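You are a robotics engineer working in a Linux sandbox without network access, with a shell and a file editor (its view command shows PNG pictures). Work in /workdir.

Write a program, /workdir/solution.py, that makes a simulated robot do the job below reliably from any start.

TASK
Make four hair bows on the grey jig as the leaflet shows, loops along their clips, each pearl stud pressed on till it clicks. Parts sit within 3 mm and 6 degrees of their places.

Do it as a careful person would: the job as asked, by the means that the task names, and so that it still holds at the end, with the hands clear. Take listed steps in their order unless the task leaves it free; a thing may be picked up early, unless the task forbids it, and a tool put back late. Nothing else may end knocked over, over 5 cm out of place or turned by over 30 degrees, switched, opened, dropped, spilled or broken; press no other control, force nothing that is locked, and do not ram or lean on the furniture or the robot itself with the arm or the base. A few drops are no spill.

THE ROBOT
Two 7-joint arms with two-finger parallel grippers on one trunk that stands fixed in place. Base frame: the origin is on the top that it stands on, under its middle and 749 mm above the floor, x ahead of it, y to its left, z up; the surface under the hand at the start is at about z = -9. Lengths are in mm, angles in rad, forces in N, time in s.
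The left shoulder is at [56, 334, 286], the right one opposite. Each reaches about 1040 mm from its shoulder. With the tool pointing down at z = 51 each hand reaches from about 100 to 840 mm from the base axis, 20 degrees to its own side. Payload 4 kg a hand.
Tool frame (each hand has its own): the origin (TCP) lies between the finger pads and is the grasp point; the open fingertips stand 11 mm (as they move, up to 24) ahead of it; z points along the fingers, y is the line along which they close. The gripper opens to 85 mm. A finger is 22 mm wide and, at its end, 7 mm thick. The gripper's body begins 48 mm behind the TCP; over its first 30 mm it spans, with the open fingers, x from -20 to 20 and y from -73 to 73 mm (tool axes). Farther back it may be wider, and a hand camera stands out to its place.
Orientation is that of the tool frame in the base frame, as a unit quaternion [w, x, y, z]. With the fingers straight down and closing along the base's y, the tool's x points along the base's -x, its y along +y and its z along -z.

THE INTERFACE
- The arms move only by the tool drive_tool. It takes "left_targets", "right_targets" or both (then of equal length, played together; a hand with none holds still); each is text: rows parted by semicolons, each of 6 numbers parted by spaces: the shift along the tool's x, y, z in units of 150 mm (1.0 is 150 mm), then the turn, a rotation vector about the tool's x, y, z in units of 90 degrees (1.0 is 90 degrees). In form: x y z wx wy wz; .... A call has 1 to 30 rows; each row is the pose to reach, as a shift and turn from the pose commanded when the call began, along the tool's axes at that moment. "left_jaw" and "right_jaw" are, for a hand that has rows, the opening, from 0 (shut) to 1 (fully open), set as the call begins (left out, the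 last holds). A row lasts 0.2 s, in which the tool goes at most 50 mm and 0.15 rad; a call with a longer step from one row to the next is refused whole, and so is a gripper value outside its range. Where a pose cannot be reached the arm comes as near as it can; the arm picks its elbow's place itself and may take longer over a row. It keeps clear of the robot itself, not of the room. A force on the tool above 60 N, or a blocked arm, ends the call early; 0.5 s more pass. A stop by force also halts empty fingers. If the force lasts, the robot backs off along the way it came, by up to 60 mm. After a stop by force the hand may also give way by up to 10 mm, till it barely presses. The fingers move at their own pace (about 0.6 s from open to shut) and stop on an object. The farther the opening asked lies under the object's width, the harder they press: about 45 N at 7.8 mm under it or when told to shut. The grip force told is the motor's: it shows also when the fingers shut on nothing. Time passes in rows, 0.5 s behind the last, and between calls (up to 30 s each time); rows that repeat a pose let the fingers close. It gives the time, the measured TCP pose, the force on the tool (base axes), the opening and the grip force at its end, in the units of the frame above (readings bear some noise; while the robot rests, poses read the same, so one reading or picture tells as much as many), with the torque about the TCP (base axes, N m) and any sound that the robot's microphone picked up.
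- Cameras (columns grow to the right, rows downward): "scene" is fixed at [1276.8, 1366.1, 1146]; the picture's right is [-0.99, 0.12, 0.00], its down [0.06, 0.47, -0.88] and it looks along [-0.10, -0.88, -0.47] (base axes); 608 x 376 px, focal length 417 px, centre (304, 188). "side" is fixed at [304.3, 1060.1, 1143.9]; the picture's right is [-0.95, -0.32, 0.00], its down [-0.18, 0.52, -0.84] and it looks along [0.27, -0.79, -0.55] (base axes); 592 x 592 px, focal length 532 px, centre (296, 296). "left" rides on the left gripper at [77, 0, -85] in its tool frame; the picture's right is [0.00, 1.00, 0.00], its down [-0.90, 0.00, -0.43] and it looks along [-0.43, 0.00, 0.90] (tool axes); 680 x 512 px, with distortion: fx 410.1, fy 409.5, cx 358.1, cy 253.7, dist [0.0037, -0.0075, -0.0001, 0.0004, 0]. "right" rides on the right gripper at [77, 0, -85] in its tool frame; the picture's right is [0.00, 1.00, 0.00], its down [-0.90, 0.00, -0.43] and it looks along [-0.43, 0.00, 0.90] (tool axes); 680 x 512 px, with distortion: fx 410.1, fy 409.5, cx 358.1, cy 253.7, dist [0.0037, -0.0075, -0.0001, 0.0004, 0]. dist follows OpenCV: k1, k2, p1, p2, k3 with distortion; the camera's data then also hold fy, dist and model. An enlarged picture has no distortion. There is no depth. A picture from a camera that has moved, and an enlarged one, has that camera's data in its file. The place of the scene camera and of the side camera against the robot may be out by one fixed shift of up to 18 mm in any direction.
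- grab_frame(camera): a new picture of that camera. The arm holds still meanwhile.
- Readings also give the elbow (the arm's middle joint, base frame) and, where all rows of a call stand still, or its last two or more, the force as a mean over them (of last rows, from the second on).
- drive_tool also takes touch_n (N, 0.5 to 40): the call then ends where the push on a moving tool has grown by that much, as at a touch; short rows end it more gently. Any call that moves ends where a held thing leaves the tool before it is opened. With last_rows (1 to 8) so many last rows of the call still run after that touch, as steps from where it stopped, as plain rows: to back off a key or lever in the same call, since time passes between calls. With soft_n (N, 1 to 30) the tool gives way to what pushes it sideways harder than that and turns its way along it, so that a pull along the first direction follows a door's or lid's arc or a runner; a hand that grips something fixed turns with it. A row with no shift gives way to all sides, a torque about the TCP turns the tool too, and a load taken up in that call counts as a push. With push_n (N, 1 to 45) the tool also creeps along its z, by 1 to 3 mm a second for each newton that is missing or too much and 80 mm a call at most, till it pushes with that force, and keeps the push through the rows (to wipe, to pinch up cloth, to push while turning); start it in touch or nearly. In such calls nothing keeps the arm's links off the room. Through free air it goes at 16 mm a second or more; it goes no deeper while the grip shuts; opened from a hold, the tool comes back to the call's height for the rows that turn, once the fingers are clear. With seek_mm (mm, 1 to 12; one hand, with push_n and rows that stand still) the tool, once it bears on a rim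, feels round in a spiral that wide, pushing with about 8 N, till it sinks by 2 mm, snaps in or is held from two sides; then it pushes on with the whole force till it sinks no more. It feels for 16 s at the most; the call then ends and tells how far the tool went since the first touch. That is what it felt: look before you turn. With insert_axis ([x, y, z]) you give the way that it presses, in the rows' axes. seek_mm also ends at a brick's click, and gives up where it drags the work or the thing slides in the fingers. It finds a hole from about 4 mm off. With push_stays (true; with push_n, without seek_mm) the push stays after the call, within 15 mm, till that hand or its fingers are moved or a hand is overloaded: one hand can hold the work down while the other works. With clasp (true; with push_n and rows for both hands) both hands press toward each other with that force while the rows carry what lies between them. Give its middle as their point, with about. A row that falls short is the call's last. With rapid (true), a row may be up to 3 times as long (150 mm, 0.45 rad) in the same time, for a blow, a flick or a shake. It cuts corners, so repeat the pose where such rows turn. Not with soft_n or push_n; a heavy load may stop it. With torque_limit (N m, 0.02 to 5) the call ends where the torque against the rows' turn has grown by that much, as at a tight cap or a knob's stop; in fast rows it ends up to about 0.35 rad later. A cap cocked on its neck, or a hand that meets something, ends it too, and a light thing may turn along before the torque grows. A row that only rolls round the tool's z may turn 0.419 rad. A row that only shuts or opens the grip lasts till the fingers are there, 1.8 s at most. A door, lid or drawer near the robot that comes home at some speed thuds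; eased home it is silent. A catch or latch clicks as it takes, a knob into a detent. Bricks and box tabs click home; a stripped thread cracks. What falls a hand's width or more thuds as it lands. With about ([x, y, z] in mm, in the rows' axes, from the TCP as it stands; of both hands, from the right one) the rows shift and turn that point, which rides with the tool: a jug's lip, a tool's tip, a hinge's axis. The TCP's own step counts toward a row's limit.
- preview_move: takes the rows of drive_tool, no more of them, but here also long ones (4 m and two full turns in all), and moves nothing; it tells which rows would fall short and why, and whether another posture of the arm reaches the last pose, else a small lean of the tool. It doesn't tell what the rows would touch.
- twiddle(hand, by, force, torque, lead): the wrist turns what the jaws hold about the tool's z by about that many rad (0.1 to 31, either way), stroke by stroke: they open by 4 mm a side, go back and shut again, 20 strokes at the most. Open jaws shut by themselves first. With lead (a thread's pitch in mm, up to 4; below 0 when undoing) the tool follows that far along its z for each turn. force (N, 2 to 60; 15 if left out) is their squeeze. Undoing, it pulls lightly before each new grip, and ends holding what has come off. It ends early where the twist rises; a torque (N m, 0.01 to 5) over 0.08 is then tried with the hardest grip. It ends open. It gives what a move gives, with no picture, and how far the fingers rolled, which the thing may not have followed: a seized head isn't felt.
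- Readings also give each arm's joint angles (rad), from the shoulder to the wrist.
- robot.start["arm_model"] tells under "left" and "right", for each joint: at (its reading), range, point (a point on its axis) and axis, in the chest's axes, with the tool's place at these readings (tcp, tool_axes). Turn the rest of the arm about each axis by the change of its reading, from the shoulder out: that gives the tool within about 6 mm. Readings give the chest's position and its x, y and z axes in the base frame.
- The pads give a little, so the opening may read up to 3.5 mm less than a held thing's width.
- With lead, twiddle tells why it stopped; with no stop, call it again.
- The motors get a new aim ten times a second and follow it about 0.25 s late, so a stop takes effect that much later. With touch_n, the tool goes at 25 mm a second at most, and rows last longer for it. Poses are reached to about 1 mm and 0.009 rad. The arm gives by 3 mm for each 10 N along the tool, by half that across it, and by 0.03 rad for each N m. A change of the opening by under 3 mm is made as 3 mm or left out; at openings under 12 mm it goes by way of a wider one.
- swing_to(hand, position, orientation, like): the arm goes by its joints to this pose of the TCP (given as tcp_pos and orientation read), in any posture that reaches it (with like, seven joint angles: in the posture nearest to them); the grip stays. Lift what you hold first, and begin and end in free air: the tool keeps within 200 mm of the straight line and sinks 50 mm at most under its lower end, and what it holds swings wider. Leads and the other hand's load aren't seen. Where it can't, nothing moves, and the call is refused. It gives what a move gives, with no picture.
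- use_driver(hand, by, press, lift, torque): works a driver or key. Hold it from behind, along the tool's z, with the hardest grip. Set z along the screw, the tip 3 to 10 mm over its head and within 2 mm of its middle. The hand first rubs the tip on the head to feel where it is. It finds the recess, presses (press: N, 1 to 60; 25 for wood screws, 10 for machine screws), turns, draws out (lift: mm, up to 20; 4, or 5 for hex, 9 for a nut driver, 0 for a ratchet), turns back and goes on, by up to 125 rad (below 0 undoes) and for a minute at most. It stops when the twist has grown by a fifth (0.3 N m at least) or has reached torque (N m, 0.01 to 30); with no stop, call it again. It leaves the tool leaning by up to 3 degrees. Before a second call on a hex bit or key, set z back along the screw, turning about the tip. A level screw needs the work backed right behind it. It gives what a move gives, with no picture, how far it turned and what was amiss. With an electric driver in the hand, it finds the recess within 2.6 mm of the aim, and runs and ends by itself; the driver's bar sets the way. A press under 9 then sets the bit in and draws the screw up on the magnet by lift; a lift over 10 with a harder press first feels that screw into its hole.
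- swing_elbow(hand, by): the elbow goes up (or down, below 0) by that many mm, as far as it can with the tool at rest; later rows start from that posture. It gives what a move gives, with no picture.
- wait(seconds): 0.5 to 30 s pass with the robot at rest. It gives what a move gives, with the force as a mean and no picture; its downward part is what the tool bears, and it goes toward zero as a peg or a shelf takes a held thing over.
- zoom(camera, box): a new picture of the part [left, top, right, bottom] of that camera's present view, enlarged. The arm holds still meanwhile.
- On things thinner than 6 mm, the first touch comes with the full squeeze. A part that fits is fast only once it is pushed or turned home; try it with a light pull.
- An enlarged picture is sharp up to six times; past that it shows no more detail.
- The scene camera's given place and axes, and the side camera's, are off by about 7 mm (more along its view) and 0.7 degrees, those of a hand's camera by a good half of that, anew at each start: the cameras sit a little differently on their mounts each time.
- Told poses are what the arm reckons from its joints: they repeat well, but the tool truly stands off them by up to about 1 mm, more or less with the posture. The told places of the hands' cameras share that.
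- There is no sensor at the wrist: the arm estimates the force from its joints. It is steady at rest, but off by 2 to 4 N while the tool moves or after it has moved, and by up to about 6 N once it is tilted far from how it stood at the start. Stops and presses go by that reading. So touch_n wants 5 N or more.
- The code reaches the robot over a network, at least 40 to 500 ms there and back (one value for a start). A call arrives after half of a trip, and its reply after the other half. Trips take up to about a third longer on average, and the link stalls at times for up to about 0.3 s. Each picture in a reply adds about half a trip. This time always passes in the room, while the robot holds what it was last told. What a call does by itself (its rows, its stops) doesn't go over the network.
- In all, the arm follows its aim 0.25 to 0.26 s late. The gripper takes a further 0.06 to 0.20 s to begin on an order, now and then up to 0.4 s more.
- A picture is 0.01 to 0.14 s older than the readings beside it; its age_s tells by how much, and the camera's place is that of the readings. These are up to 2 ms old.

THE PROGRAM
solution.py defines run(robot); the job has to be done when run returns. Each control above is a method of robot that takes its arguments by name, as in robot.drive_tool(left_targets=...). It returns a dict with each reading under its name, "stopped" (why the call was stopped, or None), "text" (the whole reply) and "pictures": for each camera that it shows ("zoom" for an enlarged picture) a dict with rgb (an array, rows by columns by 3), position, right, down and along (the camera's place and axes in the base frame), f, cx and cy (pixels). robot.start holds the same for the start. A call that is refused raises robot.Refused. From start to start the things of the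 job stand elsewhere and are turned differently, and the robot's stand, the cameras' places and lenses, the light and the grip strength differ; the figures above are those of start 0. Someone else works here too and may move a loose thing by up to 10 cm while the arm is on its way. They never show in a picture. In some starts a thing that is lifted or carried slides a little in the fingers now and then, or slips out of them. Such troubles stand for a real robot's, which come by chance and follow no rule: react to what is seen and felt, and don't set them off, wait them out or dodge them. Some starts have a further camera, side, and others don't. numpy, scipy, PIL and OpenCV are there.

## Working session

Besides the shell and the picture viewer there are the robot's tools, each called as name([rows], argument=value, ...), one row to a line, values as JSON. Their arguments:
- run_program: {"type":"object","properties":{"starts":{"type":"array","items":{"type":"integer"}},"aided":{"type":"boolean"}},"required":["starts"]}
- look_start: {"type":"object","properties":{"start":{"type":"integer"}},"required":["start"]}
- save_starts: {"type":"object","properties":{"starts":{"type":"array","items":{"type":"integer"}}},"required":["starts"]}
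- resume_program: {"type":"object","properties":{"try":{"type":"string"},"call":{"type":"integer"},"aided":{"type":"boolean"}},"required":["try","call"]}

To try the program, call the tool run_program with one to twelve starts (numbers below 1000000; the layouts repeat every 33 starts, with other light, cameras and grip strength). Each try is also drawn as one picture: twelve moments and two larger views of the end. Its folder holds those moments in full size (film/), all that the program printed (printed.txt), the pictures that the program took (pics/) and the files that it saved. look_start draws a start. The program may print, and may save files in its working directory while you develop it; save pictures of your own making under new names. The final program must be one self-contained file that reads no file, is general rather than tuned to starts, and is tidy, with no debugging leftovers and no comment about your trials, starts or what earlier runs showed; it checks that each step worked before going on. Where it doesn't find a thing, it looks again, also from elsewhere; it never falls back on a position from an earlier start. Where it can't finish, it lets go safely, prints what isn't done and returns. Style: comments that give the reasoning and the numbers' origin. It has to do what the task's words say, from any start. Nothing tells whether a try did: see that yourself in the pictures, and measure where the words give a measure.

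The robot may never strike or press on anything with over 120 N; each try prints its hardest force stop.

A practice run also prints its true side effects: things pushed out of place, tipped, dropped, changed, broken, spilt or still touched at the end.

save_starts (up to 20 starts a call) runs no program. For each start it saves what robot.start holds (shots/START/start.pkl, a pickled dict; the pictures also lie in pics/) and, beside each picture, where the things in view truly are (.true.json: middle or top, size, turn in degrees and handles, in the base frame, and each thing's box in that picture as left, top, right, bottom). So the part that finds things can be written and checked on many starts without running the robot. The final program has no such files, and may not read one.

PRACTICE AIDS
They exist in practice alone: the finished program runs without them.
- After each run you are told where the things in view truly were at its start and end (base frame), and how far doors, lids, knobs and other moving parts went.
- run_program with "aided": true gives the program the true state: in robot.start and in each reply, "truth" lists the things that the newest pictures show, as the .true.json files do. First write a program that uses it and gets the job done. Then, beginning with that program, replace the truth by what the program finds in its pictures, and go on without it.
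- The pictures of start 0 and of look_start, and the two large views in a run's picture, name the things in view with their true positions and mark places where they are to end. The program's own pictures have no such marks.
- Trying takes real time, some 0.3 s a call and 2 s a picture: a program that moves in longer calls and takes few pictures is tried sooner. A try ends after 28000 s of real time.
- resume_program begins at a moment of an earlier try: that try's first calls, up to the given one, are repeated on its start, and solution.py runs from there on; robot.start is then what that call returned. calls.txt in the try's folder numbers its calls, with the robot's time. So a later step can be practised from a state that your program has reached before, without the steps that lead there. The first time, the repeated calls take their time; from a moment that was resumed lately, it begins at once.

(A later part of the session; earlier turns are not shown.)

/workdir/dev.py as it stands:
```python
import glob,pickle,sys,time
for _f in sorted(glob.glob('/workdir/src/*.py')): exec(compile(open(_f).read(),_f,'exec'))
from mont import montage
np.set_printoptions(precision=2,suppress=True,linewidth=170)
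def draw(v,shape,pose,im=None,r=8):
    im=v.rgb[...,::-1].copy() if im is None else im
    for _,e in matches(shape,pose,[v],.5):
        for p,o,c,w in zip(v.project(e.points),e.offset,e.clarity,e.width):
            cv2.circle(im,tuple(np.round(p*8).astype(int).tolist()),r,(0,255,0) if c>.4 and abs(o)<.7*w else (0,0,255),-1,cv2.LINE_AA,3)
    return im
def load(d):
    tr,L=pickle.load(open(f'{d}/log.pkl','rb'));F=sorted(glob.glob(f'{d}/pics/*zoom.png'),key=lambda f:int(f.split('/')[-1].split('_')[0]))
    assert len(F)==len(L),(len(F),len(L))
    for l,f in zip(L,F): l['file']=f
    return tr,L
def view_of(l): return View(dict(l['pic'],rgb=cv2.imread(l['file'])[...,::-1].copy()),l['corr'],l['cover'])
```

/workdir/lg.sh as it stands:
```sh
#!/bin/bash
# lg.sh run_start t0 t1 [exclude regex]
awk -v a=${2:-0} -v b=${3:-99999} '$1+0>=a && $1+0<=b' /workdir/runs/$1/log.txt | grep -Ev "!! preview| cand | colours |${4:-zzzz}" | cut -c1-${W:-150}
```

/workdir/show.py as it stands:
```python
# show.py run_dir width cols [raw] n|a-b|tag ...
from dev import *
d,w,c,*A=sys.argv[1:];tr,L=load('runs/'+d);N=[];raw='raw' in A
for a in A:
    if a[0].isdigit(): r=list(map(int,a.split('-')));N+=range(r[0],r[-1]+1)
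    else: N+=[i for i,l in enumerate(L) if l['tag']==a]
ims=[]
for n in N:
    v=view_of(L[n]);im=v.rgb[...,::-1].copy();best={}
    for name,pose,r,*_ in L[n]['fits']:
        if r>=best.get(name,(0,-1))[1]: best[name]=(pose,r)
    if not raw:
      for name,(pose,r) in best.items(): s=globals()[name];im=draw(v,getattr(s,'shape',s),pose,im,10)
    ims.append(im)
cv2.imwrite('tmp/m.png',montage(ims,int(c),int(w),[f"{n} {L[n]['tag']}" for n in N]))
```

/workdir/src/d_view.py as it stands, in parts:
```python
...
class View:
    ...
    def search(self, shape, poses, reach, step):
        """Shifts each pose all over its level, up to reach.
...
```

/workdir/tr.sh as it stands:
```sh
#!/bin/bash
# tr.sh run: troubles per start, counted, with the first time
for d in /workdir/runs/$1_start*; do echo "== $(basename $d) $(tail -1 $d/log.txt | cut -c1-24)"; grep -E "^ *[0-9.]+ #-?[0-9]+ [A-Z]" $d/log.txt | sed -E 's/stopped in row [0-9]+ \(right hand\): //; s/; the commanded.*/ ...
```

run_program(starts=[17,40,73,78,79,80,85,72], aided=true)

```text
start 17: the program ran to its end; ended at 1235 s after 979 calls; force stops 0; side effects: none; picture: runs/022_start17/film.png
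truly, at the start (base frame, mm): bow jig middle [434.0, -36.0, 3.0], turned 138.0 degrees; bow clip middle [669.0, -327.0, 21.0], turned -25.0 degrees; large ribbon loop middle [649.0, -146.0, 6.0], turned 134.0 degrees; small ribbon loop middle [245.0, 129.0, 5.0], turned 142.0 degrees; bow clip middle [706.0, -293.0, 21.0], turned -178.0 degrees; large ribbon loop middle [688.0, -104.0, 6.0], turned 136.0 degrees; small ribbon loop middle [205.0, 86.0, 5.0], turned 139.0 degrees; bow clip middle [734.0, -226.0, 21.0], turned 136.0 degrees; large ribbon loop middle [597.0, -365.0, -2.0], turned 100.0 degrees; small ribbon loop middle [315.0, 314.0, -3.0], turned 152.0 degrees; bow clip middle [801.0, -212.0, 21.0], turned 45.0 degrees; large ribbon loop middle [609.0, -189.0, 6.0], turned 140.0 degrees; small ribbon loop middle [284.0, 171.0, 5.0], turned 133.0 degrees; pearl stud middle [176.0, 141.0, 8.0], turned 84.0 degrees; pearl stud middle [296.0, 248.0, 8.0], turned -158.0 degrees; pearl stud middle [231.0, 189.0, 8.0], turned 54.0 degrees
truly, at the end (base frame, mm): bow jig middle [434.0, -36.0, 3.0], turned 138.0 degrees; bow clip middle [502.0, -46.0, 29.0], turned -42.0 degrees; large ribbon loop middle [503.0, -46.0, 26.0], turned 138.0 degrees; small ribbon loop middle [503.0, -46.0, 36.0], turned -42.0 degrees; bow clip middle [416.0, 31.0, 29.0], turned 138.0 degrees; large ribbon loop middle [417.0, 31.0, 26.0], turned 138.0 degrees; small ribbon loop middle [416.0, 32.0, 36.0], turned -42.0 degrees; bow clip middle [366.0, -25.0, 29.0], turned 138.0 degrees; large ribbon loop middle [451.0, -102.0, 26.0], turned 138.0 degrees; small ribbon loop middle [452.0, -102.0, 36.0], turned -42.0 degrees; bow clip middle [451.0, -102.0, 29.0], turned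 138.0 degrees; large ribbon loop middle [365.0, -25.0, 26.0], turned 137.0 degrees; small ribbon loop middle [365.0, -26.0, 36.0], turned -41.0 degrees; pearl stud middle [366.0, -25.0, 50.0], turned 43.0 degrees; pearl stud middle [502.0, -46.0, 50.0], turned 164.0 degrees; pearl stud middle [416.0, 31.0, 50.0], turned -11.0 degrees
The stud for bow 2: stopped in row 4 (right hand): the held thing left the tool; the commanded pose
Freeing the hand: stopped in row 3 (right hand): the held thing left the tool; the commanded pose is
The stud for bow 3: stopped in row 2 (right hand): the held thing left the tool; the commanded pose
All four bows are made.

start 40: the program ran to its end; ended at 1243 s after 957 calls; force stops 0; side effects: none; picture: runs/022_start40/film.png
truly, at the start (base frame, mm): bow jig middle [437.0, -61.0, 3.0], turned 134.0 degrees; bow clip middle [531.0, -383.0, 13.0], turned -167.0 degrees; large ribbon loop middle [678.0, -193.0, 6.0], turned 130.0 degrees; small ribbon loop middle [268.0, 112.0, 5.0], turned 129.0 degrees; bow clip middle [742.0, -304.0, 21.0], turned 136.0 degrees; large ribbon loop middle [720.0, -154.0, 6.0], turned 132.0 degrees; small ribbon loop middle [241.0, 52.0, 5.0], turned 138.0 degrees; bow clip middle [788.0, -278.0, 21.0], turned 139.0 degrees; large ribbon loop middle [593.0, -273.0, 6.0], turned 134.0 degrees; small ribbon loop middle [362.0, 177.0, 5.0], turned 135.0 degrees; bow clip middle [815.0, -232.0, 21.0], turned -26.0 degrees; large ribbon loop middle [635.0, -233.0, 6.0], turned 136.0 degrees; small ribbon loop middle [173.0, 43.0, -3.0], turned 131.0 degrees; pearl stud middle [316.0, 298.0, 0.0], turned -112.0 degrees; pearl stud middle [289.0, 187.0, 8.0], turned -44.0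 degrees; pearl stud middle [263.0, 251.0, 8.0], turned -141.0 degrees
truly, at the end (base frame, mm): bow jig middle [437.0, -61.0, 3.0], turned 134.0 degrees; bow clip middle [370.0, -46.0, 29.0], turned -46.0 degrees; large ribbon loop middle [504.0, -75.0, 26.0], turned 135.0 degrees; small ribbon loop middle [504.0, -75.0, 36.0], turned -45.0 degrees; bow clip middle [424.0, 8.0, 29.0], turned 134.0 degrees; large ribbon loop middle [424.0, 8.0, 26.0], turned 134.0 degrees; small ribbon loop middle [424.0, 8.0, 36.0], turned -46.0 degrees; bow clip middle [450.0, -129.0, 29.0], turned 134.0 degrees; large ribbon loop middle [450.0, -128.0, 26.0], turned 134.0 degrees; small ribbon loop middle [450.0, -128.0, 36.0], turned -45.0 degrees; bow clip middle [504.0, -76.0, 29.0], turned -46.0 degrees; large ribbon loop middle [370.0, -46.0, 26.0], turned 135.0 degrees; small ribbon loop middle [369.0, -46.0, 36.0], turned -44.0 degrees; pearl stud middle [450.0, -129.0, 49.0], turned -133.0 degrees; pearl stud middle [370.0, -46.0, 49.0], turned -60.0 degrees; pearl stud middle [504.0, -76.0, 49.0], turned 173.0 degrees
The clip for bow 2: stopped in row 3 (right hand): the held thing left the tool; the commanded pose
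The small loop for bow 2: it isn't under the fingers
All four bows are made.

start 73: the program ran to its end; ended at 1215 s after 894 calls; force stops 0; side effects: none; picture: runs/022_start73/film.png
truly, at the start (base frame, mm): bow jig middle [437.0, -61.0, 3.0], turned 134.0 degrees; bow clip middle [531.0, -383.0, 13.0], turned -167.0 degrees; large ribbon loop middle [678.0, -193.0, 6.0], turned 130.0 degrees; small ribbon loop middle [268.0, 112.0, 5.0], turned 129.0 degrees; bow clip middle [742.0, -304.0, 21.0], turned 136.0 degrees; large ribbon loop middle [720.0, -153.0, 6.0], turned 132.0 degrees; small ribbon loop middle [241.0, 52.0, 5.0], turned 138.0 degrees; bow clip middle [788.0, -277.0, 21.0], turned 139.0 degrees; large ribbon loop middle [593.0, -272.0, 6.0], turned 134.0 degrees; small ribbon loop middle [362.0, 177.0, 5.0], turned 135.0 degrees; bow clip middle [815.0, -232.0, 21.0], turned -26.0 degrees; large ribbon loop middle [635.0, -233.0, 6.0], turned 136.0 degrees; small ribbon loop middle [173.0, 43.0, -3.0], turned 131.0 degrees; pearl stud middle [316.0, 298.0, 0.0], turned -112.0 degrees; pearl stud middle [289.0, 187.0, 8.0], turned -44.0 degrees; pearl stud middle [263.0, 251.0, 8.0], turned -141.0 degrees
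truly, at the end (base frame, mm): bow jig middle [437.0, -61.0, 3.0], turned 134.0 degrees; bow clip middle [370.0, -46.0, 29.0], turned -46.0 degrees; large ribbon loop middle [504.0, -75.0, 26.0], turned 134.0 degrees; small ribbon loop middle [505.0, -76.0, 36.0], turned -47.0 degrees; bow clip middle [424.0, 8.0, 29.0], turned 134.0 degrees; large ribbon loop middle [424.0, 8.0, 26.0], turned 134.0 degrees; small ribbon loop middle [424.0, 8.0, 36.0], turned -46.0 degrees; bow clip middle [450.0, -129.0, 29.0], turned 134.0 degrees; large ribbon loop middle [450.0, -129.0, 26.0], turned 134.0 degrees; small ribbon loop middle [451.0, -129.0, 36.0], turned -46.0 degrees; bow clip middle [505.0, -76.0, 29.0], turned -46.0 degrees; large ribbon loop middle [370.0, -46.0, 26.0], turned 134.0 degrees; small ribbon loop middle [370.0, -46.0, 36.0], turned -46.0 degrees; pearl stud middle [450.0, -129.0, 49.0], turned -129.0 degrees; pearl stud middle [370.0, -46.0, 49.0], turned -60.0 degrees; pearl stud middle [505.0, -76.0, 49.0], turned 172.0 degrees
All four bows are made.

start 78: the program ran to its end; ended at 907 s after 826 calls; force stops 0; side effects: none; picture: runs/022_start78/film.png
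truly, at the start (base frame, mm): bow jig middle [417.0, -102.0, 2.0], turned 128.0 degrees; bow clip middle [533.0, -486.0, 12.0], turned -77.0 degrees; large ribbon loop middle [643.0, -259.0, 5.0], turned 127.0 degrees; small ribbon loop middle [422.0, 195.0, -3.0], turned -123.0 degrees; bow clip middle [658.0, -393.0, 20.0], turned 126.0 degrees; large ribbon loop middle [688.0, -222.0, 5.0], turned 129.0 degrees; small ribbon loop middle [223.0, 51.0, 5.0], turned 130.0 degrees; bow clip middle [710.0, -213.0, 20.0], turned -50.0 degrees; large ribbon loop middle [448.0, -450.0, -3.0], turned 44.0 degrees; small ribbon loop middle [337.0, 101.0, 5.0], turned 139.0 degrees; bow clip middle [754.0, -348.0, 20.0], turned 128.0 degrees; large ribbon loop middle [594.0, -330.0, 5.0], turned 116.0 degrees; small ribbon loop middle [302.0, 192.0, 5.0], turned -161.0 degrees; pearl stud middle [380.0, 126.0, 7.0], turned 132.0 degrees; pearl stud middle [369.0, 155.0, 7.0], turned -139.0 degrees; pearl stud middle [148.0, 67.0, -1.0], turned 152.0 degrees
truly, at the end (base frame, mm): bow jig middle [417.0, -102.0, 2.0], turned 128.0 degrees; bow clip middle [423.0, -171.0, 28.0], turned -52.0 degrees; large ribbon loop middle [483.0, -124.0, 25.0], turned 128.0 degrees; small ribbon loop middle [483.0, -124.0, 36.0], turned 128.0 degrees; bow clip middle [411.0, -33.0, 28.0], turned 128.0 degrees; large ribbon loop middle [412.0, -33.0, 25.0], turned -52.0 degrees; small ribbon loop middle [411.0, -33.0, 36.0], turned 127.0 degrees; bow clip middle [351.0, -80.0, 28.0], turned -52.0 degrees; large ribbon loop middle [424.0, -171.0, 25.0], turned -52.0 degrees; small ribbon loop middle [424.0, -172.0, 36.0], turned -53.0 degrees; bow clip middle [483.0, -124.0, 28.0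], turned 128.0 degrees; large ribbon loop middle [351.0, -79.0, 25.0], turned -52.0 degrees; small ribbon loop middle [352.0, -80.0, 36.0], turned -52.0 degrees; pearl stud middle [351.0, -80.0, 49.0], turned 110.0 degrees; pearl stud middle [411.0, -33.0, 49.0], turned -156.0 degrees; pearl stud middle [483.0, -124.0, 49.0], turned 130.0 degrees
All four bows are made.

start 79: the program ran to its end; ended at 1550 s after 985 calls; force stops 0; side effects: none; picture: runs/022_start79/film.png
truly, at the start (base frame, mm): bow jig middle [453.0, -79.0, 1.0], turned 132.0 degrees; bow clip middle [639.0, -356.0, 19.0], turned 127.0 degrees; large ribbon loop middle [680.0, -210.0, 4.0], turned 121.0 degrees; small ribbon loop middle [284.0, 83.0, 3.0], turned 134.0 degrees; bow clip middle [694.0, -317.0, 19.0], turned -50.0 degrees; large ribbon loop middle [728.0, -178.0, 4.0], turned 123.0 degrees; small ribbon loop middle [238.0, 47.0, 3.0], turned 131.0 degrees; bow clip middle [766.0, -328.0, 19.0], turned 9.0 degrees; large ribbon loop middle [584.0, -275.0, 4.0], turned 125.0 degrees; small ribbon loop middle [374.0, 156.0, 3.0], turned 128.0 degrees; bow clip middle [794.0, -275.0, 19.0], turned 121.0 degrees; large ribbon loop middle [632.0, -243.0, 4.0], turned 127.0 degrees; small ribbon loop middle [284.0, 246.0, 3.0], turned -70.0 degrees; pearl stud middle [174.0, 88.0, 6.0], turned 9.0 degrees; pearl stud middle [266.0, 153.0, 6.0], turned 8.0 degrees; pearl stud middle [317.0, 169.0, 6.0], turned -82.0 degrees
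truly, at the end (base frame, mm): bow jig middle [453.0, -79.0, 1.0], turned 132.0 degrees; bow clip middle [386.0, -61.0, 27.0], turned 132.0 degrees; large ribbon loop middle [521.0, -96.0, 24.0], turned 132.0 degrees; small ribbon loop middle [521.0, -96.0, 34.0], turned -47.0 degrees; bow clip middle [443.0, -10.0, 27.0], turned -48.0 degrees; large ribbon loop middle [443.0, -10.0, 24.0], turned 132.0 degrees; small ribbon loop middle [443.0, -10.0, 34.0], turned -48.0 degrees; bow clip middle [464.0, -147.0, 27.0], turned -48.0 degrees; large ribbon loop middle [465.0, -147.0, 24.0], turned 133.0 degrees; small ribbon loop middle [465.0, -146.0, 34.0], turned -48.0 degrees; bow clip middle [521.0, -96.0, 27.0], turned 132.0 degrees; large ribbon loop middle [387.0, -61.0, 24.0], turned 133.0 degrees; small ribbon loop middle [386.0, -60.0, 34.0], turned 131.0 degrees; pearl stud middle [521.0, -96.0, 47.0], turned -39.0 degrees; pearl stud middle [386.0, -61.0, 47.0], turned -10.0 degrees; pearl stud middle [464.0, -147.0, 47.0], turned -93.0 degrees
The clip for bow 3: stopped in row 4 (right hand): the held thing left the tool; the commanded pose
The small loop for bow 2: it isn't under the fingers
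The stud for bow 1: stopped in row 7 (right hand): the held thing left the tool; the commanded pose
All four bows are made.

start 80: the program ran to its end; ended at 1267 s after 826 calls; force stops 0; side effects: none; picture: runs/022_start80/film.png
truly, at the start (base frame, mm): bow jig middle [440.0, -14.0, 2.0], turned -146.0 degrees; bow clip middle [583.0, -452.0, 12.0], turned 1.0 degrees; large ribbon loop middle [664.0, -167.0, 5.0], turned 138.0 degrees; small ribbon loop middle [275.0, 116.0, 5.0], turned 141.0 degrees; bow clip middle [699.0, -290.0, 20.0], turned -68.0 degrees; large ribbon loop middle [700.0, -122.0, 5.0], turned 140.0 degrees; small ribbon loop middle [234.0, 75.0, 5.0], turned 138.0 degrees; bow clip middle [745.0, -246.0, 20.0], turned -98.0 degrees; large ribbon loop middle [541.0, -365.0, -3.0], turned 109.0 degrees; small ribbon loop middle [153.0, 158.0, 5.0], turned 46.0 degrees; bow clip middle [802.0, -283.0, 12.0], turned 51.0 degrees; large ribbon loop middle [627.0, -212.0, 5.0], turned 144.0 degrees; small ribbon loop middle [251.0, 263.0, 5.0], turned 10.0 degrees; pearl stud middle [414.0, 227.0, -1.0], turned 146.0 degrees; pearl stud middle [409.0, 182.0, 7.0], turned 1.0 degrees; pearl stud middle [337.0, 233.0, 7.0], turned -178.0 degrees
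truly, at the end (base frame, mm): bow jig middle [440.0, -14.0, 2.0], turned -146.0 degrees; bow clip middle [414.0, -77.0, 28.0], turned 34.0 degrees; large ribbon loop middle [468.0, 51.0, 25.0], turned -145.0 degrees; small ribbon loop middle [468.0, 51.0, 36.0], turned 35.0 degrees; bow clip middle [510.0, -13.0, 28.0], turned 34.0 degrees; large ribbon loop middle [372.0, -14.0, 25.0], turned -146.0 degrees; small ribbon loop middle [372.0, -14.0, 36.0], turned 35.0 degrees; bow clip middle [467.0, 51.0, 28.0], turned -146.0 degrees; large ribbon loop middle [510.0, -13.0, 25.0], turned -146.0 degrees; small ribbon loop middle [511.0, -12.0, 36.0], turned 36.0 degrees; bow clip middle [371.0, -14.0, 28.0], turned 34.0 degrees; large ribbon loop middle [414.0, -78.0, 25.0], turned -147.0 degrees; small ribbon loop middle [414.0, -77.0, 36.0], turned 35.0 degrees; pearl stud middle [510.0, -13.0, 49.0], turned 119.0 degrees; pearl stud middle [467.0, 51.0, 49.0], turned 5.0 degrees; pearl stud middle [414.0, -77.0, 49.0], turned 157.0 degrees
All four bows are made.

start 85: the program ran to its end; ended at 976 s after 894 calls; force stops 0; side effects: none; picture: runs/022_start85/film.png
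truly, at the start (base frame, mm): bow jig middle [419.0, 72.0, 4.0], turned -144.0 degrees; bow clip middle [466.0, -294.0, 1.0], turned -66.0 degrees; large ribbon loop middle [567.0, -106.0, 7.0], turned 130.0 degrees; small ribbon loop middle [261.0, 178.0, 7.0], turned 136.0 degrees; bow clip middle [606.0, -231.0, 22.0], turned 134.0 degrees; large ribbon loop middle [609.0, -66.0, 7.0], turned 132.0 degrees; small ribbon loop middle [217.0, 140.0, 7.0], turned 133.0 degrees; bow clip middle [661.0, -198.0, 22.0], turned 48.0 degrees; large ribbon loop middle [483.0, -186.0, 7.0], turned 134.0 degrees; small ribbon loop middle [362.0, 242.0, 7.0], turned -45.0 degrees; bow clip middle [690.0, -151.0, 22.0], turned 130.0 degrees; large ribbon loop middle [525.0, -146.0, 7.0], turned 136.0 degrees; small ribbon loop middle [305.0, 216.0, 7.0], turned 127.0 degrees; pearl stud middle [146.0, 191.0, 9.0], turned 23.0 degrees; pearl stud middle [138.0, 235.0, 9.0], turned -151.0 degrees; pearl stud middle [243.0, 267.0, 9.0], turned -103.0 degrees
truly, at the end (base frame, mm): bow jig middle [419.0, 72.0, 4.0], turned -144.0 degrees; bow clip middle [351.0, 68.0, 30.0], turned 36.0 degrees; large ribbon loop middle [443.0, 137.0, 27.0], turned -144.0 degrees; small ribbon loop middle [444.0, 136.0, 38.0], turned 36.0 degrees; bow clip middle [396.0, 7.0, 30.0], turned -144.0 degrees; large ribbon loop middle [351.0, 69.0, 27.0], turned -143.0 degrees; small ribbon loop middle [350.0, 68.0, 38.0], turned 39.0 degrees; bow clip middle [488.0, 75.0, 30.0], turned 36.0 degrees; large ribbon loop middle [488.0, 75.0, 27.0], turned 178.0 degrees; small ribbon loop middle [488.0, 75.0, 38.0], turned -144.0 degrees; bow clip middle [444.0, 137.0, 30.0], turned -144.0 degrees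; large ribbon loop middle [396.0, 7.0, 27.0], turned -141.0 degrees; small ribbon loop middle [395.0, 6.0, 38.0], turned 36.0 degrees; pearl stud middle [396.0, 7.0, 51.0], turned 27.0 degrees; pearl stud middle [351.0, 68.0, 51.0], turned -54.0 degrees; pearl stud middle [488.0, 75.0, 51.0], turned -127.0 degrees
The stud for bow 2: the hand touched something on its way down
All four bows are made.

start 72: the program ran to its end; ended at 1004 s after 870 calls; force stops 0; side effects: none; picture: runs/022_start72/film.png
truly, at the start (base frame, mm): bow jig middle [426.0, -54.0, 2.0], turned -40.0 degrees; bow clip middle [511.0, -423.0, 12.0], turned 43.0 degrees; large ribbon loop middle [632.0, -170.0, 5.0], turned 128.0 degrees; small ribbon loop middle [240.0, 230.0, 4.0], turned 108.0 degrees; bow clip middle [666.0, -297.0, 20.0], turned 132.0 degrees; large ribbon loop middle [676.0, -132.0, 5.0], turned 130.0 degrees; small ribbon loop middle [228.0, 113.0, 4.0], turned 133.0 degrees; bow clip middle [727.0, -271.0, 20.0], turned 144.0 degrees; large ribbon loop middle [633.0, -336.0, 5.0], turned -47.0 degrees; small ribbon loop middle [348.0, 258.0, 4.0], turned 114.0 degrees; bow clip middle [772.0, -232.0, 20.0], turned -125.0 degrees; large ribbon loop middle [589.0, -209.0, 5.0], turned 134.0 degrees; small ribbon loop middle [290.0, 251.0, 4.0], turned 137.0 degrees; pearl stud middle [179.0, 173.0, 7.0], turned -72.0 degrees; pearl stud middle [352.0, 343.0, -1.0], turned 102.0 degrees; pearl stud middle [251.0, 296.0, 7.0], turned 75.0 degrees
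truly, at the end (base frame, mm): bow jig middle [426.0, -54.0, 2.0], turned -40.0 degrees; bow clip middle [447.0, -120.0, 28.0], turned 140.0 degrees; large ribbon loop middle [358.0, -45.0, 25.0], turned 142.0 degrees; small ribbon loop middle [358.0, -45.0, 35.0], turned -39.0 degrees; bow clip middle [357.0, -46.0, 28.0], turned 140.0 degrees; large ribbon loop middle [447.0, -120.0, 25.0], turned 140.0 degrees; small ribbon loop middle [447.0, -120.0, 35.0], turned -40.0 degrees; bow clip middle [406.0, 12.0, 28.0], turned 140.0 degrees; large ribbon loop middle [406.0, 13.0, 25.0], turned -39.0 degrees; small ribbon loop middle [406.0, 12.0, 35.0], turned -40.0 degrees; bow clip middle [495.0, -62.0, 28.0], turned -40.0 degrees; large ribbon loop middle [495.0, -62.0, 25.0], turned 140.0 degrees; small ribbon loop middle [496.0, -62.0, 35.0], turned -40.0 degrees; pearl stud middle [357.0, -46.0, 48.0], turned -111.0 degrees; pearl stud middle [495.0, -62.0, 48.0], turned 63.0 degrees; pearl stud middle [406.0, 12.0, 48.0], turned 36.0 degrees
All four bows are made.
```

```bash
cd /workdir && ./tr.sh 022 && grep -E " yaw |====|^ *[0-9.]+ #[0-9]+ The" runs/022_start85/log.txt | grep -E "#[0-9]+ (yaw|====|The)" | tail -42 | cut -c1-120
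```

```text
== 022_start17 1234.3 #239 cpu 215.9593
921.1 #196 x1 The stud for bow 2: the held thing left the tool
922.3 #197 x1 Freeing the hand: the held thing left the tool
1044.6 #215 x1 The stud for bow 3: the held thing left the tool
1234.3 #239 x1 All four bows are made.
== 022_start40 1242.6 #252 cpu 244.9772
302.0 #86 x1 The clip for bow 2: the held thing left the tool
776.9 #172 x1 The small loop for bow 2: it isn't under the fingers
1242.6 #252 x1 All four bows are made.
== 022_start72 1003.3 #215 cpu 173.8162
1003.3 #215 x1 All four bows are made.
== 022_start73 1214.7 #230 cpu 188.2206
1214.7 #230 x1 All four bows are made.
== 022_start78  906.5 #215 cpu 174.4907
906.5 #215 x1 All four bows are made.
== 022_start79 1549.0 #246 cpu 273.3169
336.4 #79 x1 The clip for bow 3: the held thing left the tool
773.7 #149 x1 The small loop for bow 2: it isn't under the fingers
1021.2 #183 x1 The stud for bow 1: the held thing left the tool
1549.0 #246 x1 All four bows are made.
== 022_start80 1266.0 #221 cpu 187.1118
1266.0 #221 x1 All four bows are made.
== 022_start85  975.8 #227 cpu 190.9860
822.2 #198 x1 The stud for bow 2: the hand touched something on its way down
975.8 #227 x1 All four bows are made.
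 461.8 #118 yaw large loop [-0.12  0.88] T[0.1 0.  0.5] yaw 0.4 tilt 0
 461.8 #118 ==== large loop 2
 497.3 #127 yaw large loop [-0.73  0.86] T[ 0.4 -0.1  0.5] yaw 0.0 tilt 0
 497.3 #127 ==== large loop 3
 534.3 #136 yaw large loop [0.15 0.87] T[0.5 0.3 0.5] yaw 0.2 tilt 0
 534.3 #136 ==== small loop 0
 571.9 #145 yaw small loop [0.14 0.93] T[ 0.5 -0.  -0. ] yaw 0.2 tilt 0
 571.9 #145 yaw large loop [-0.09  0.87] T[ 0.7 -0.2  0.5] yaw 0.4 tilt 0
 571.9 #145 ==== small loop 1
 608.8 #154 yaw small loop [0.37 0.93] T[-0.1 -0.3 -0. ] yaw -0.1 tilt 0
 608.8 #154 yaw large loop [-0.98  0.88] T[ 0.  -0.8  0.5] yaw 0.3 tilt 0
 608.8 #154 ==== small loop 2
 645.2 #163 yaw small loop [0.2  0.89] T[ 0.6 -0.6 -0. ] yaw 0.1 tilt 0
 645.2 #163 yaw large loop [-0.76  0.9 ] T[0.1 0.2 0.5] yaw 0.1 tilt 0
 645.2 #163 ==== small loop 3
 682.2 #172 yaw small loop [0.15 0.92] T[ 0.6  0.2 -0. ] yaw 0.2 tilt 0
 682.2 #172 yaw large loop [-0.76  0.94] T[ 0.8 -0.4  0.5] yaw 0.1 tilt 0
 682.2 #172 ==== stud 0
 716.8 #181 yaw small loop [0.18 0.97] T[ 0.8  0.1 -0. ] yaw 0.1 tilt 0
 716.8 #181 yaw large loop [-0.02  0.88] T[ 1.  -0.1  0.5] yaw 0.3 tilt 0
 735.6 #184 yaw small loop [0.58 0.97] T[ 0.8 -0.3 -0. ] yaw -0.3 tilt 0
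 735.6 #184 yaw large loop [-0.03  0.9 ] T[ 0.3 -0.6  0.5] yaw 0.3 tilt 0
 735.6 #184 ==== stud 1
 771.9 #193 yaw small loop [-0.47  0.97] T[-0.1 -0.5 -0. ] yaw -0.2 tilt 0
 771.9 #193 yaw large loop [-0.58  0.86] T[0.  0.  0.5] yaw -0.1 tilt 0
 794.2 #196 yaw small loop [-6.18  0.97] T[ 0.2  0.1 -0. ] yaw -0.5 tilt 0
 794.2 #196 yaw large loop [-0.15  0.94] T[ 0.7 -0.1  0.5] yaw -0.5 tilt 0
 812.0 #198 yaw small loop [0.79 0.98] T[ 0.3 -0.3 -0. ] yaw -0.5 tilt 0
 812.0 #198 yaw large loop [38.26  0.91] T[ 0.7 -0.4  0.5] yaw 0.1 tilt 0
 822.2 #198 The stud for bow 2: the hand touched something on its way down
 828.1 #200 ==== stud 2
 867.6 #209 yaw small loop [10.06  0.96] T[ 0.5  0.1 -0. ] yaw 0.3 tilt 0
 867.6 #209 yaw large loop [-2.12  0.93] T[ 0.1 -0.3  0.5] yaw 0.4 tilt 0
 885.9 #211 yaw small loop [0.32 0.92] T[ 0.2 -0.3 -0. ] yaw -0.0 tilt 0
 885.9 #211 yaw large loop [-2.19  0.91] T[-0.1  0.3  0.5] yaw -0.5 tilt 0
 905.5 #214 yaw small loop [0.29 0.96] T[ 0.8 -0.1 -0. ] yaw 0.0 tilt 0
 905.5 #214 yaw large loop [-2.21  0.9 ] T[ 0.5 -0.6  0.5] yaw -0.5 tilt 0
 905.5 #214 ==== stud 3
 947.6 #223 yaw small loop [-2.37  0.97] T[-0.2 -0.4 -0. ] yaw -0.3 tilt 0
 947.6 #223 yaw large loop [-0.49  0.92] T[0.5 0.1 0.5] yaw -0.2 tilt 0
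 967.9 #226 yaw small loop [-2.36  0.98] T[ 0.8 -0.2 -0. ] yaw -0.3 tilt 0
 967.9 #226 yaw large loop [-0.43  0.92] T[ 0.5 -0.6  0.5] yaw -0.3 tilt 0
```

View /workdir/runs/022_start85/film.png

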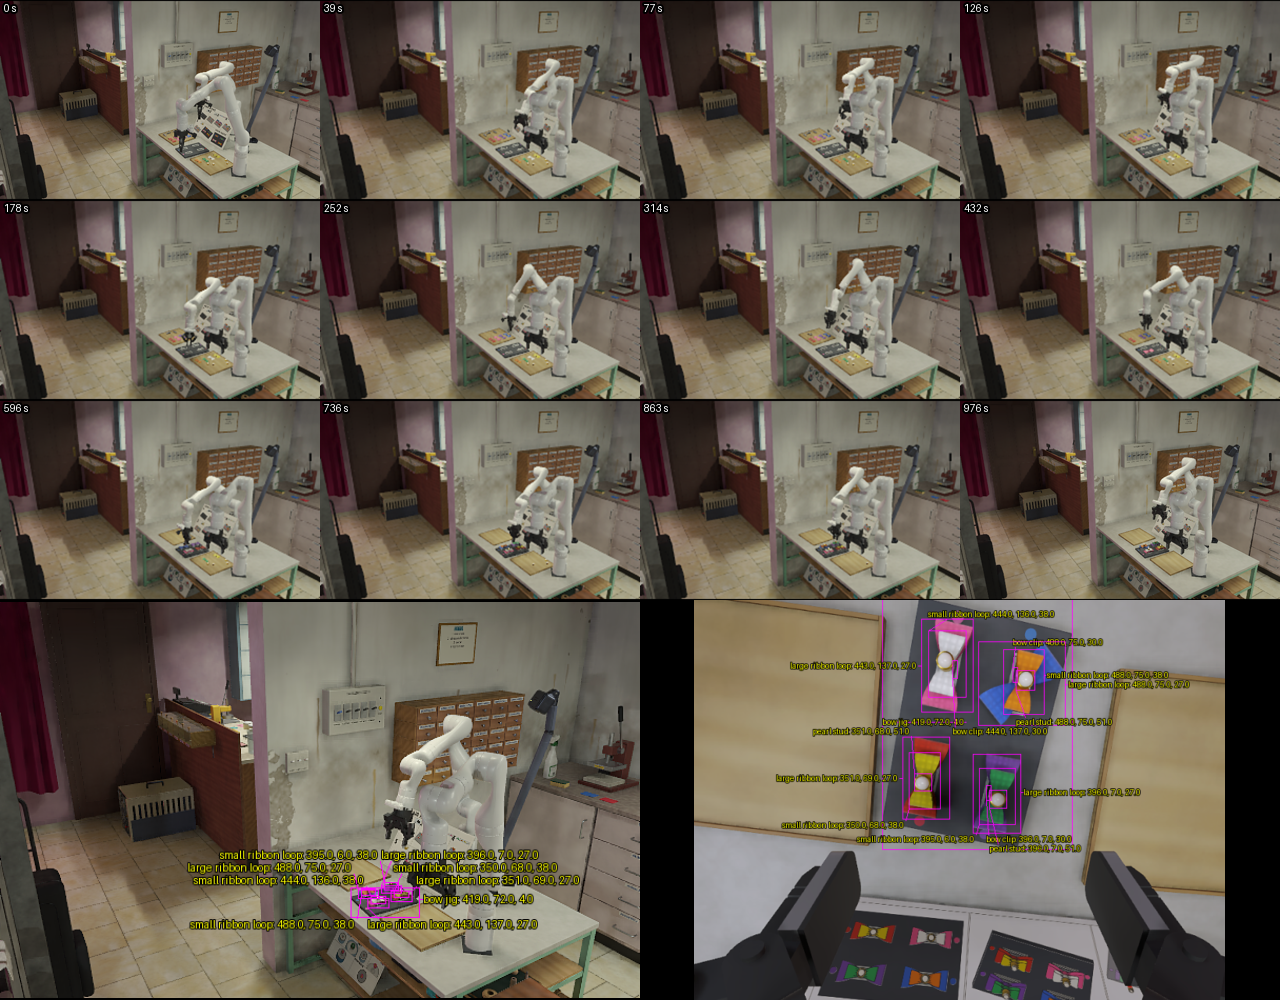

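```bash
cd /workdir && W=190 ./lg.sh 022_start85 772 823; W=190 ./lg.sh 022_start85 850 886 | grep -v "swing"; awk '{print}' runs/022_start85/calls.txt | awk '$0 ~ /(80[3-9]|81[0-9]|82[0-2])\.[0-9]/' | cut -c1-150 | head -30; python3 show.py 022_start85 500 3 196 197 198 199 209 210
```

```text
 780.4 #193 touch [-0.17  0.22 -0.11]
 781.4 #193 push [ 0.17 -0.22 -1.5 ] [-0.17  0.32 -0.21] [-0.1 -0.8  5.3] 0.0
 782.4 #193 push [ 0.33 -0.55 -3.  ] [ 0.13 -0.08 -0.41] [-0.8 -0.9  8.2] 0.0
 783.3 #193 push [ 0.2  -0.47 -4.5 ] [ 0.13  0.22 -0.41] [-1.6 -1.8 10. ] 0.0
 784.3 #193 push [ 0.06 -0.69 -6.  ] [ 0.23  0.12 -0.51] [-1.8 -1.6 11.4] 0.0
 785.2 #193 push [-0.17 -0.82 -7.5 ] [ 0.13  0.12 -0.61] [-1.5 -1.6 13.7] 0.0
 786.2 #193 push [-0.31 -0.94 -9.  ] [ 0.33  0.22 -0.71] [-1.7 -1.8 15.2] 0.0
 787.2 #193 !! drive_tool heard: snap
 787.2 #193 push [ -0.64  -1.16 -10.5 ] [ 0.23  0.42 -1.71] [-2.6 -2.4 17.1] 0.0
 792.2 #195 measure stud 2 [489.62  75.31  43.34] [49.65  0.17  0.94] T[ 0.6 -0.7  0.5] yaw 0.0 tilt 0
 792.2 #195 misfit [-0.16  0.27 -0.16  0.05  0.16 -0.19]
 794.2 #196 yaw small loop [-6.18  0.97] T[ 0.2  0.1 -0. ] yaw -0.5 tilt 0
 794.2 #196 yaw large loop [-0.15  0.94] T[ 0.7 -0.1  0.5] yaw -0.5 tilt 0
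 799.4 #196 grasp [489.22  75.05  58.82] -138 [0. 0.] 26.2 [ 0.    0.   26.04]
 803.3 #197 above [-0.07  0.08  0.  ] 0.94
 812.0 #198 yaw small loop [0.79 0.98] T[ 0.3 -0.3 -0. ] yaw -0.5 tilt 0
 812.0 #198 yaw large loop [38.26  0.91] T[ 0.7 -0.4  0.5] yaw 0.1 tilt 0
 818.1 #198 grasp [488.67  74.57  48.38] 178 [0. 0.] 27.3 [-0.  0. 26.]
 822.2 #198 The stud for bow 2: the hand touched something on its way down
 855.1 #205 post [-0.    0.26  0.  ] 0.81
 855.1 #205 site 2 [-0.44 -0.04  0.  ] 0.51
 856.7 #206 load [ 0.01 -0.07  1.49 -0.   -0.   -0.01] 0.79 15.5 T[0.2 0.6 0.3] yaw 0.0 tilt 0
 859.5 #206 down [0. 0.] [0.64 0.05 1.03] [-0.9 -1.6  4.4] 15.5
 865.6 #208 measure stud 2 [396.2    6.54  45.48] [51.8   0.19  0.97] T[ 0.2 -0.4  1.6] yaw 0.0 tilt 0
 865.6 #208 misfit [-0.99 -0.14 -2.3   0.15 -0.11 -0.24]
 867.6 #209 yaw small loop [10.06  0.96] T[ 0.5  0.1 -0. ] yaw 0.3 tilt 0
 867.6 #209 yaw large loop [-2.12  0.93] T[ 0.1 -0.3  0.5] yaw 0.4 tilt 0
 873.1 #209 grasp [395.49   6.14  58.82] -154 [0. 0.] 26.2 [ 0.    0.   26.04]
 876.9 #210 above [-0.04 -0.07  0.  ] 0.91
 880.4 #210 !! drive_tool stopped in row 4 (right hand): the held thing left the tool; the commanded pose is now the measured one
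 885.9 #211 yaw small loop [0.32 0.92] T[ 0.2 -0.3 -0. ] yaw -0.0 tilt 0
 885.9 #211 yaw large loop [-2.19  0.91] T[-0.1  0.3  0.5] yaw -0.5 tilt 0
742 803.3 s drive_tool
743 803.4 s zoom
744 805.1 s drive_tool
745 806.6 s drive_tool
746 807.8 s drive_tool
747 809.4 s drive_tool
748 810.5 s drive_tool
749 810.6 s preview_move
750 812.0 s drive_tool
751 812.0 s zoom
752 815.7 s preview_move
753 818.1 s drive_tool
754 818.1 s preview_move
755 819.5 s drive_tool
756 822.2 s drive_tool
757 822.3 s zoom
```

View /workdir/tmp/m.png

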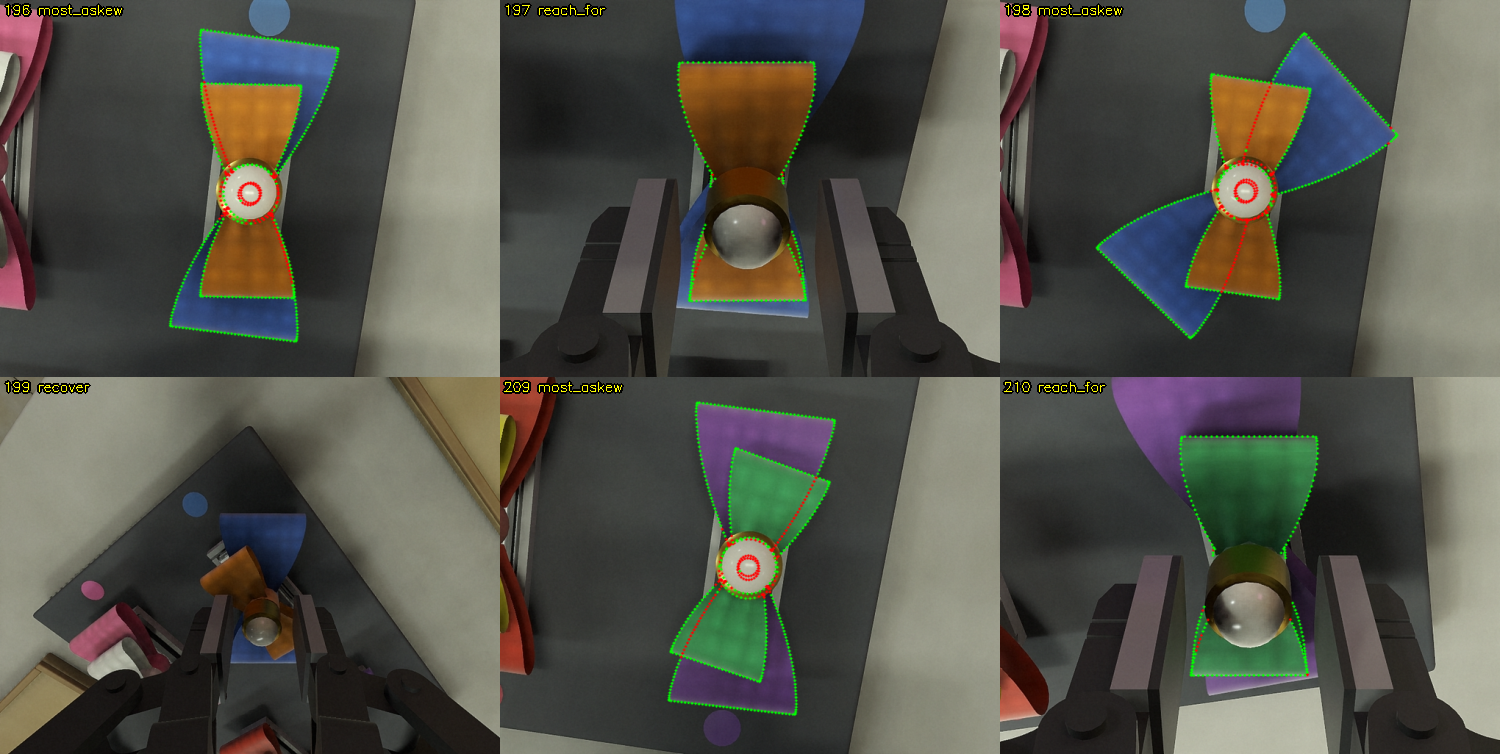

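```bash
cd /workdir && python3 - <<'E'
import glob,re
# every straightening: yaws before and after
for f in sorted(glob.glob('runs/01[3-9]*/log.txt')+glob.glob('runs/02*/log.txt')):
    seq=[];ev='';out=[]
    for l in open(f):
        m=re.search(r'#(\d+) yaw (\w+) loop \[ *(-?[\d.]+)',l)
        if '====' in l:
            if any(abs(float(x))>2.5 for s in seq for x in re.findall(r'-?\d+\.\d',s)): out.append(ev+':'+' '.join(seq))
            seq=[];ev=l.split('====')[1].split()[0][:2]
        elif ' touch ' in l: seq.append('P')
        elif m: seq.append('%s%.1f'%(m[2][0],float(m[3]))+('|' if m[2]=='large' else ''))
    if any(abs(float(x))>2.5 for s in seq for x in re.findall(r'-?\d+\.\d',s)): out.append(ev+':'+' '.join(seq))
    if out and f[5:8] not in('017','018'): print(f[5:-8],'  '.join(out)[:400])
E
```

```text
014_start11 st:s-3.0 l0.9| P
015_start11 st:s0.9 l0.0| P s-3.9 l0.5|
015_start5 st:s-3.3 l-0.5| s-0.2 l1.9| P s-0.2 l1.9|
015_start6 st:s-3.2 l0.3| s-0.4 l2.8| s0.2 l-0.0| P s0.3 l-0.0|
016_start5 st:s-0.3 l0.2| P s2.6 l0.2|
016_start9 st:s-0.5 l0.5| P s7.3 l0.1| s0.4 l-0.5|
020_start0 st:s3.0 l1.2| s-0.5 l-1.5| P s-0.4 l-1.5|  st:s-3.9 l0.5| s-0.1 l2.2| P s-2.8 l2.5|
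020_start17 st:s-25.0 l0.6| s-1.9 l13.3| P s-0.9 l14.2| s-0.4 l-0.1|
022_start17 sm:s-10.2 l3.4| s0.1 l11.3| s0.0 l0.3|  st:s-33.1 l-30.5| P s-11.9 l-16.6| s0.4 l0.2|  st:s5.3 l-0.7| P s1.5 l-4.8| s-0.1 l0.0|  st:s3.0 l1.9| s-0.3 l2.6| s-0.1 l-0.0| P s-0.3 l-0.1|
022_start85 st:s-0.5 l-0.6| P s-6.2 l-0.1| s0.8 l38.3|  st:s10.1 l-2.1| s0.3 l-2.2| P s0.3 l-2.2|
```

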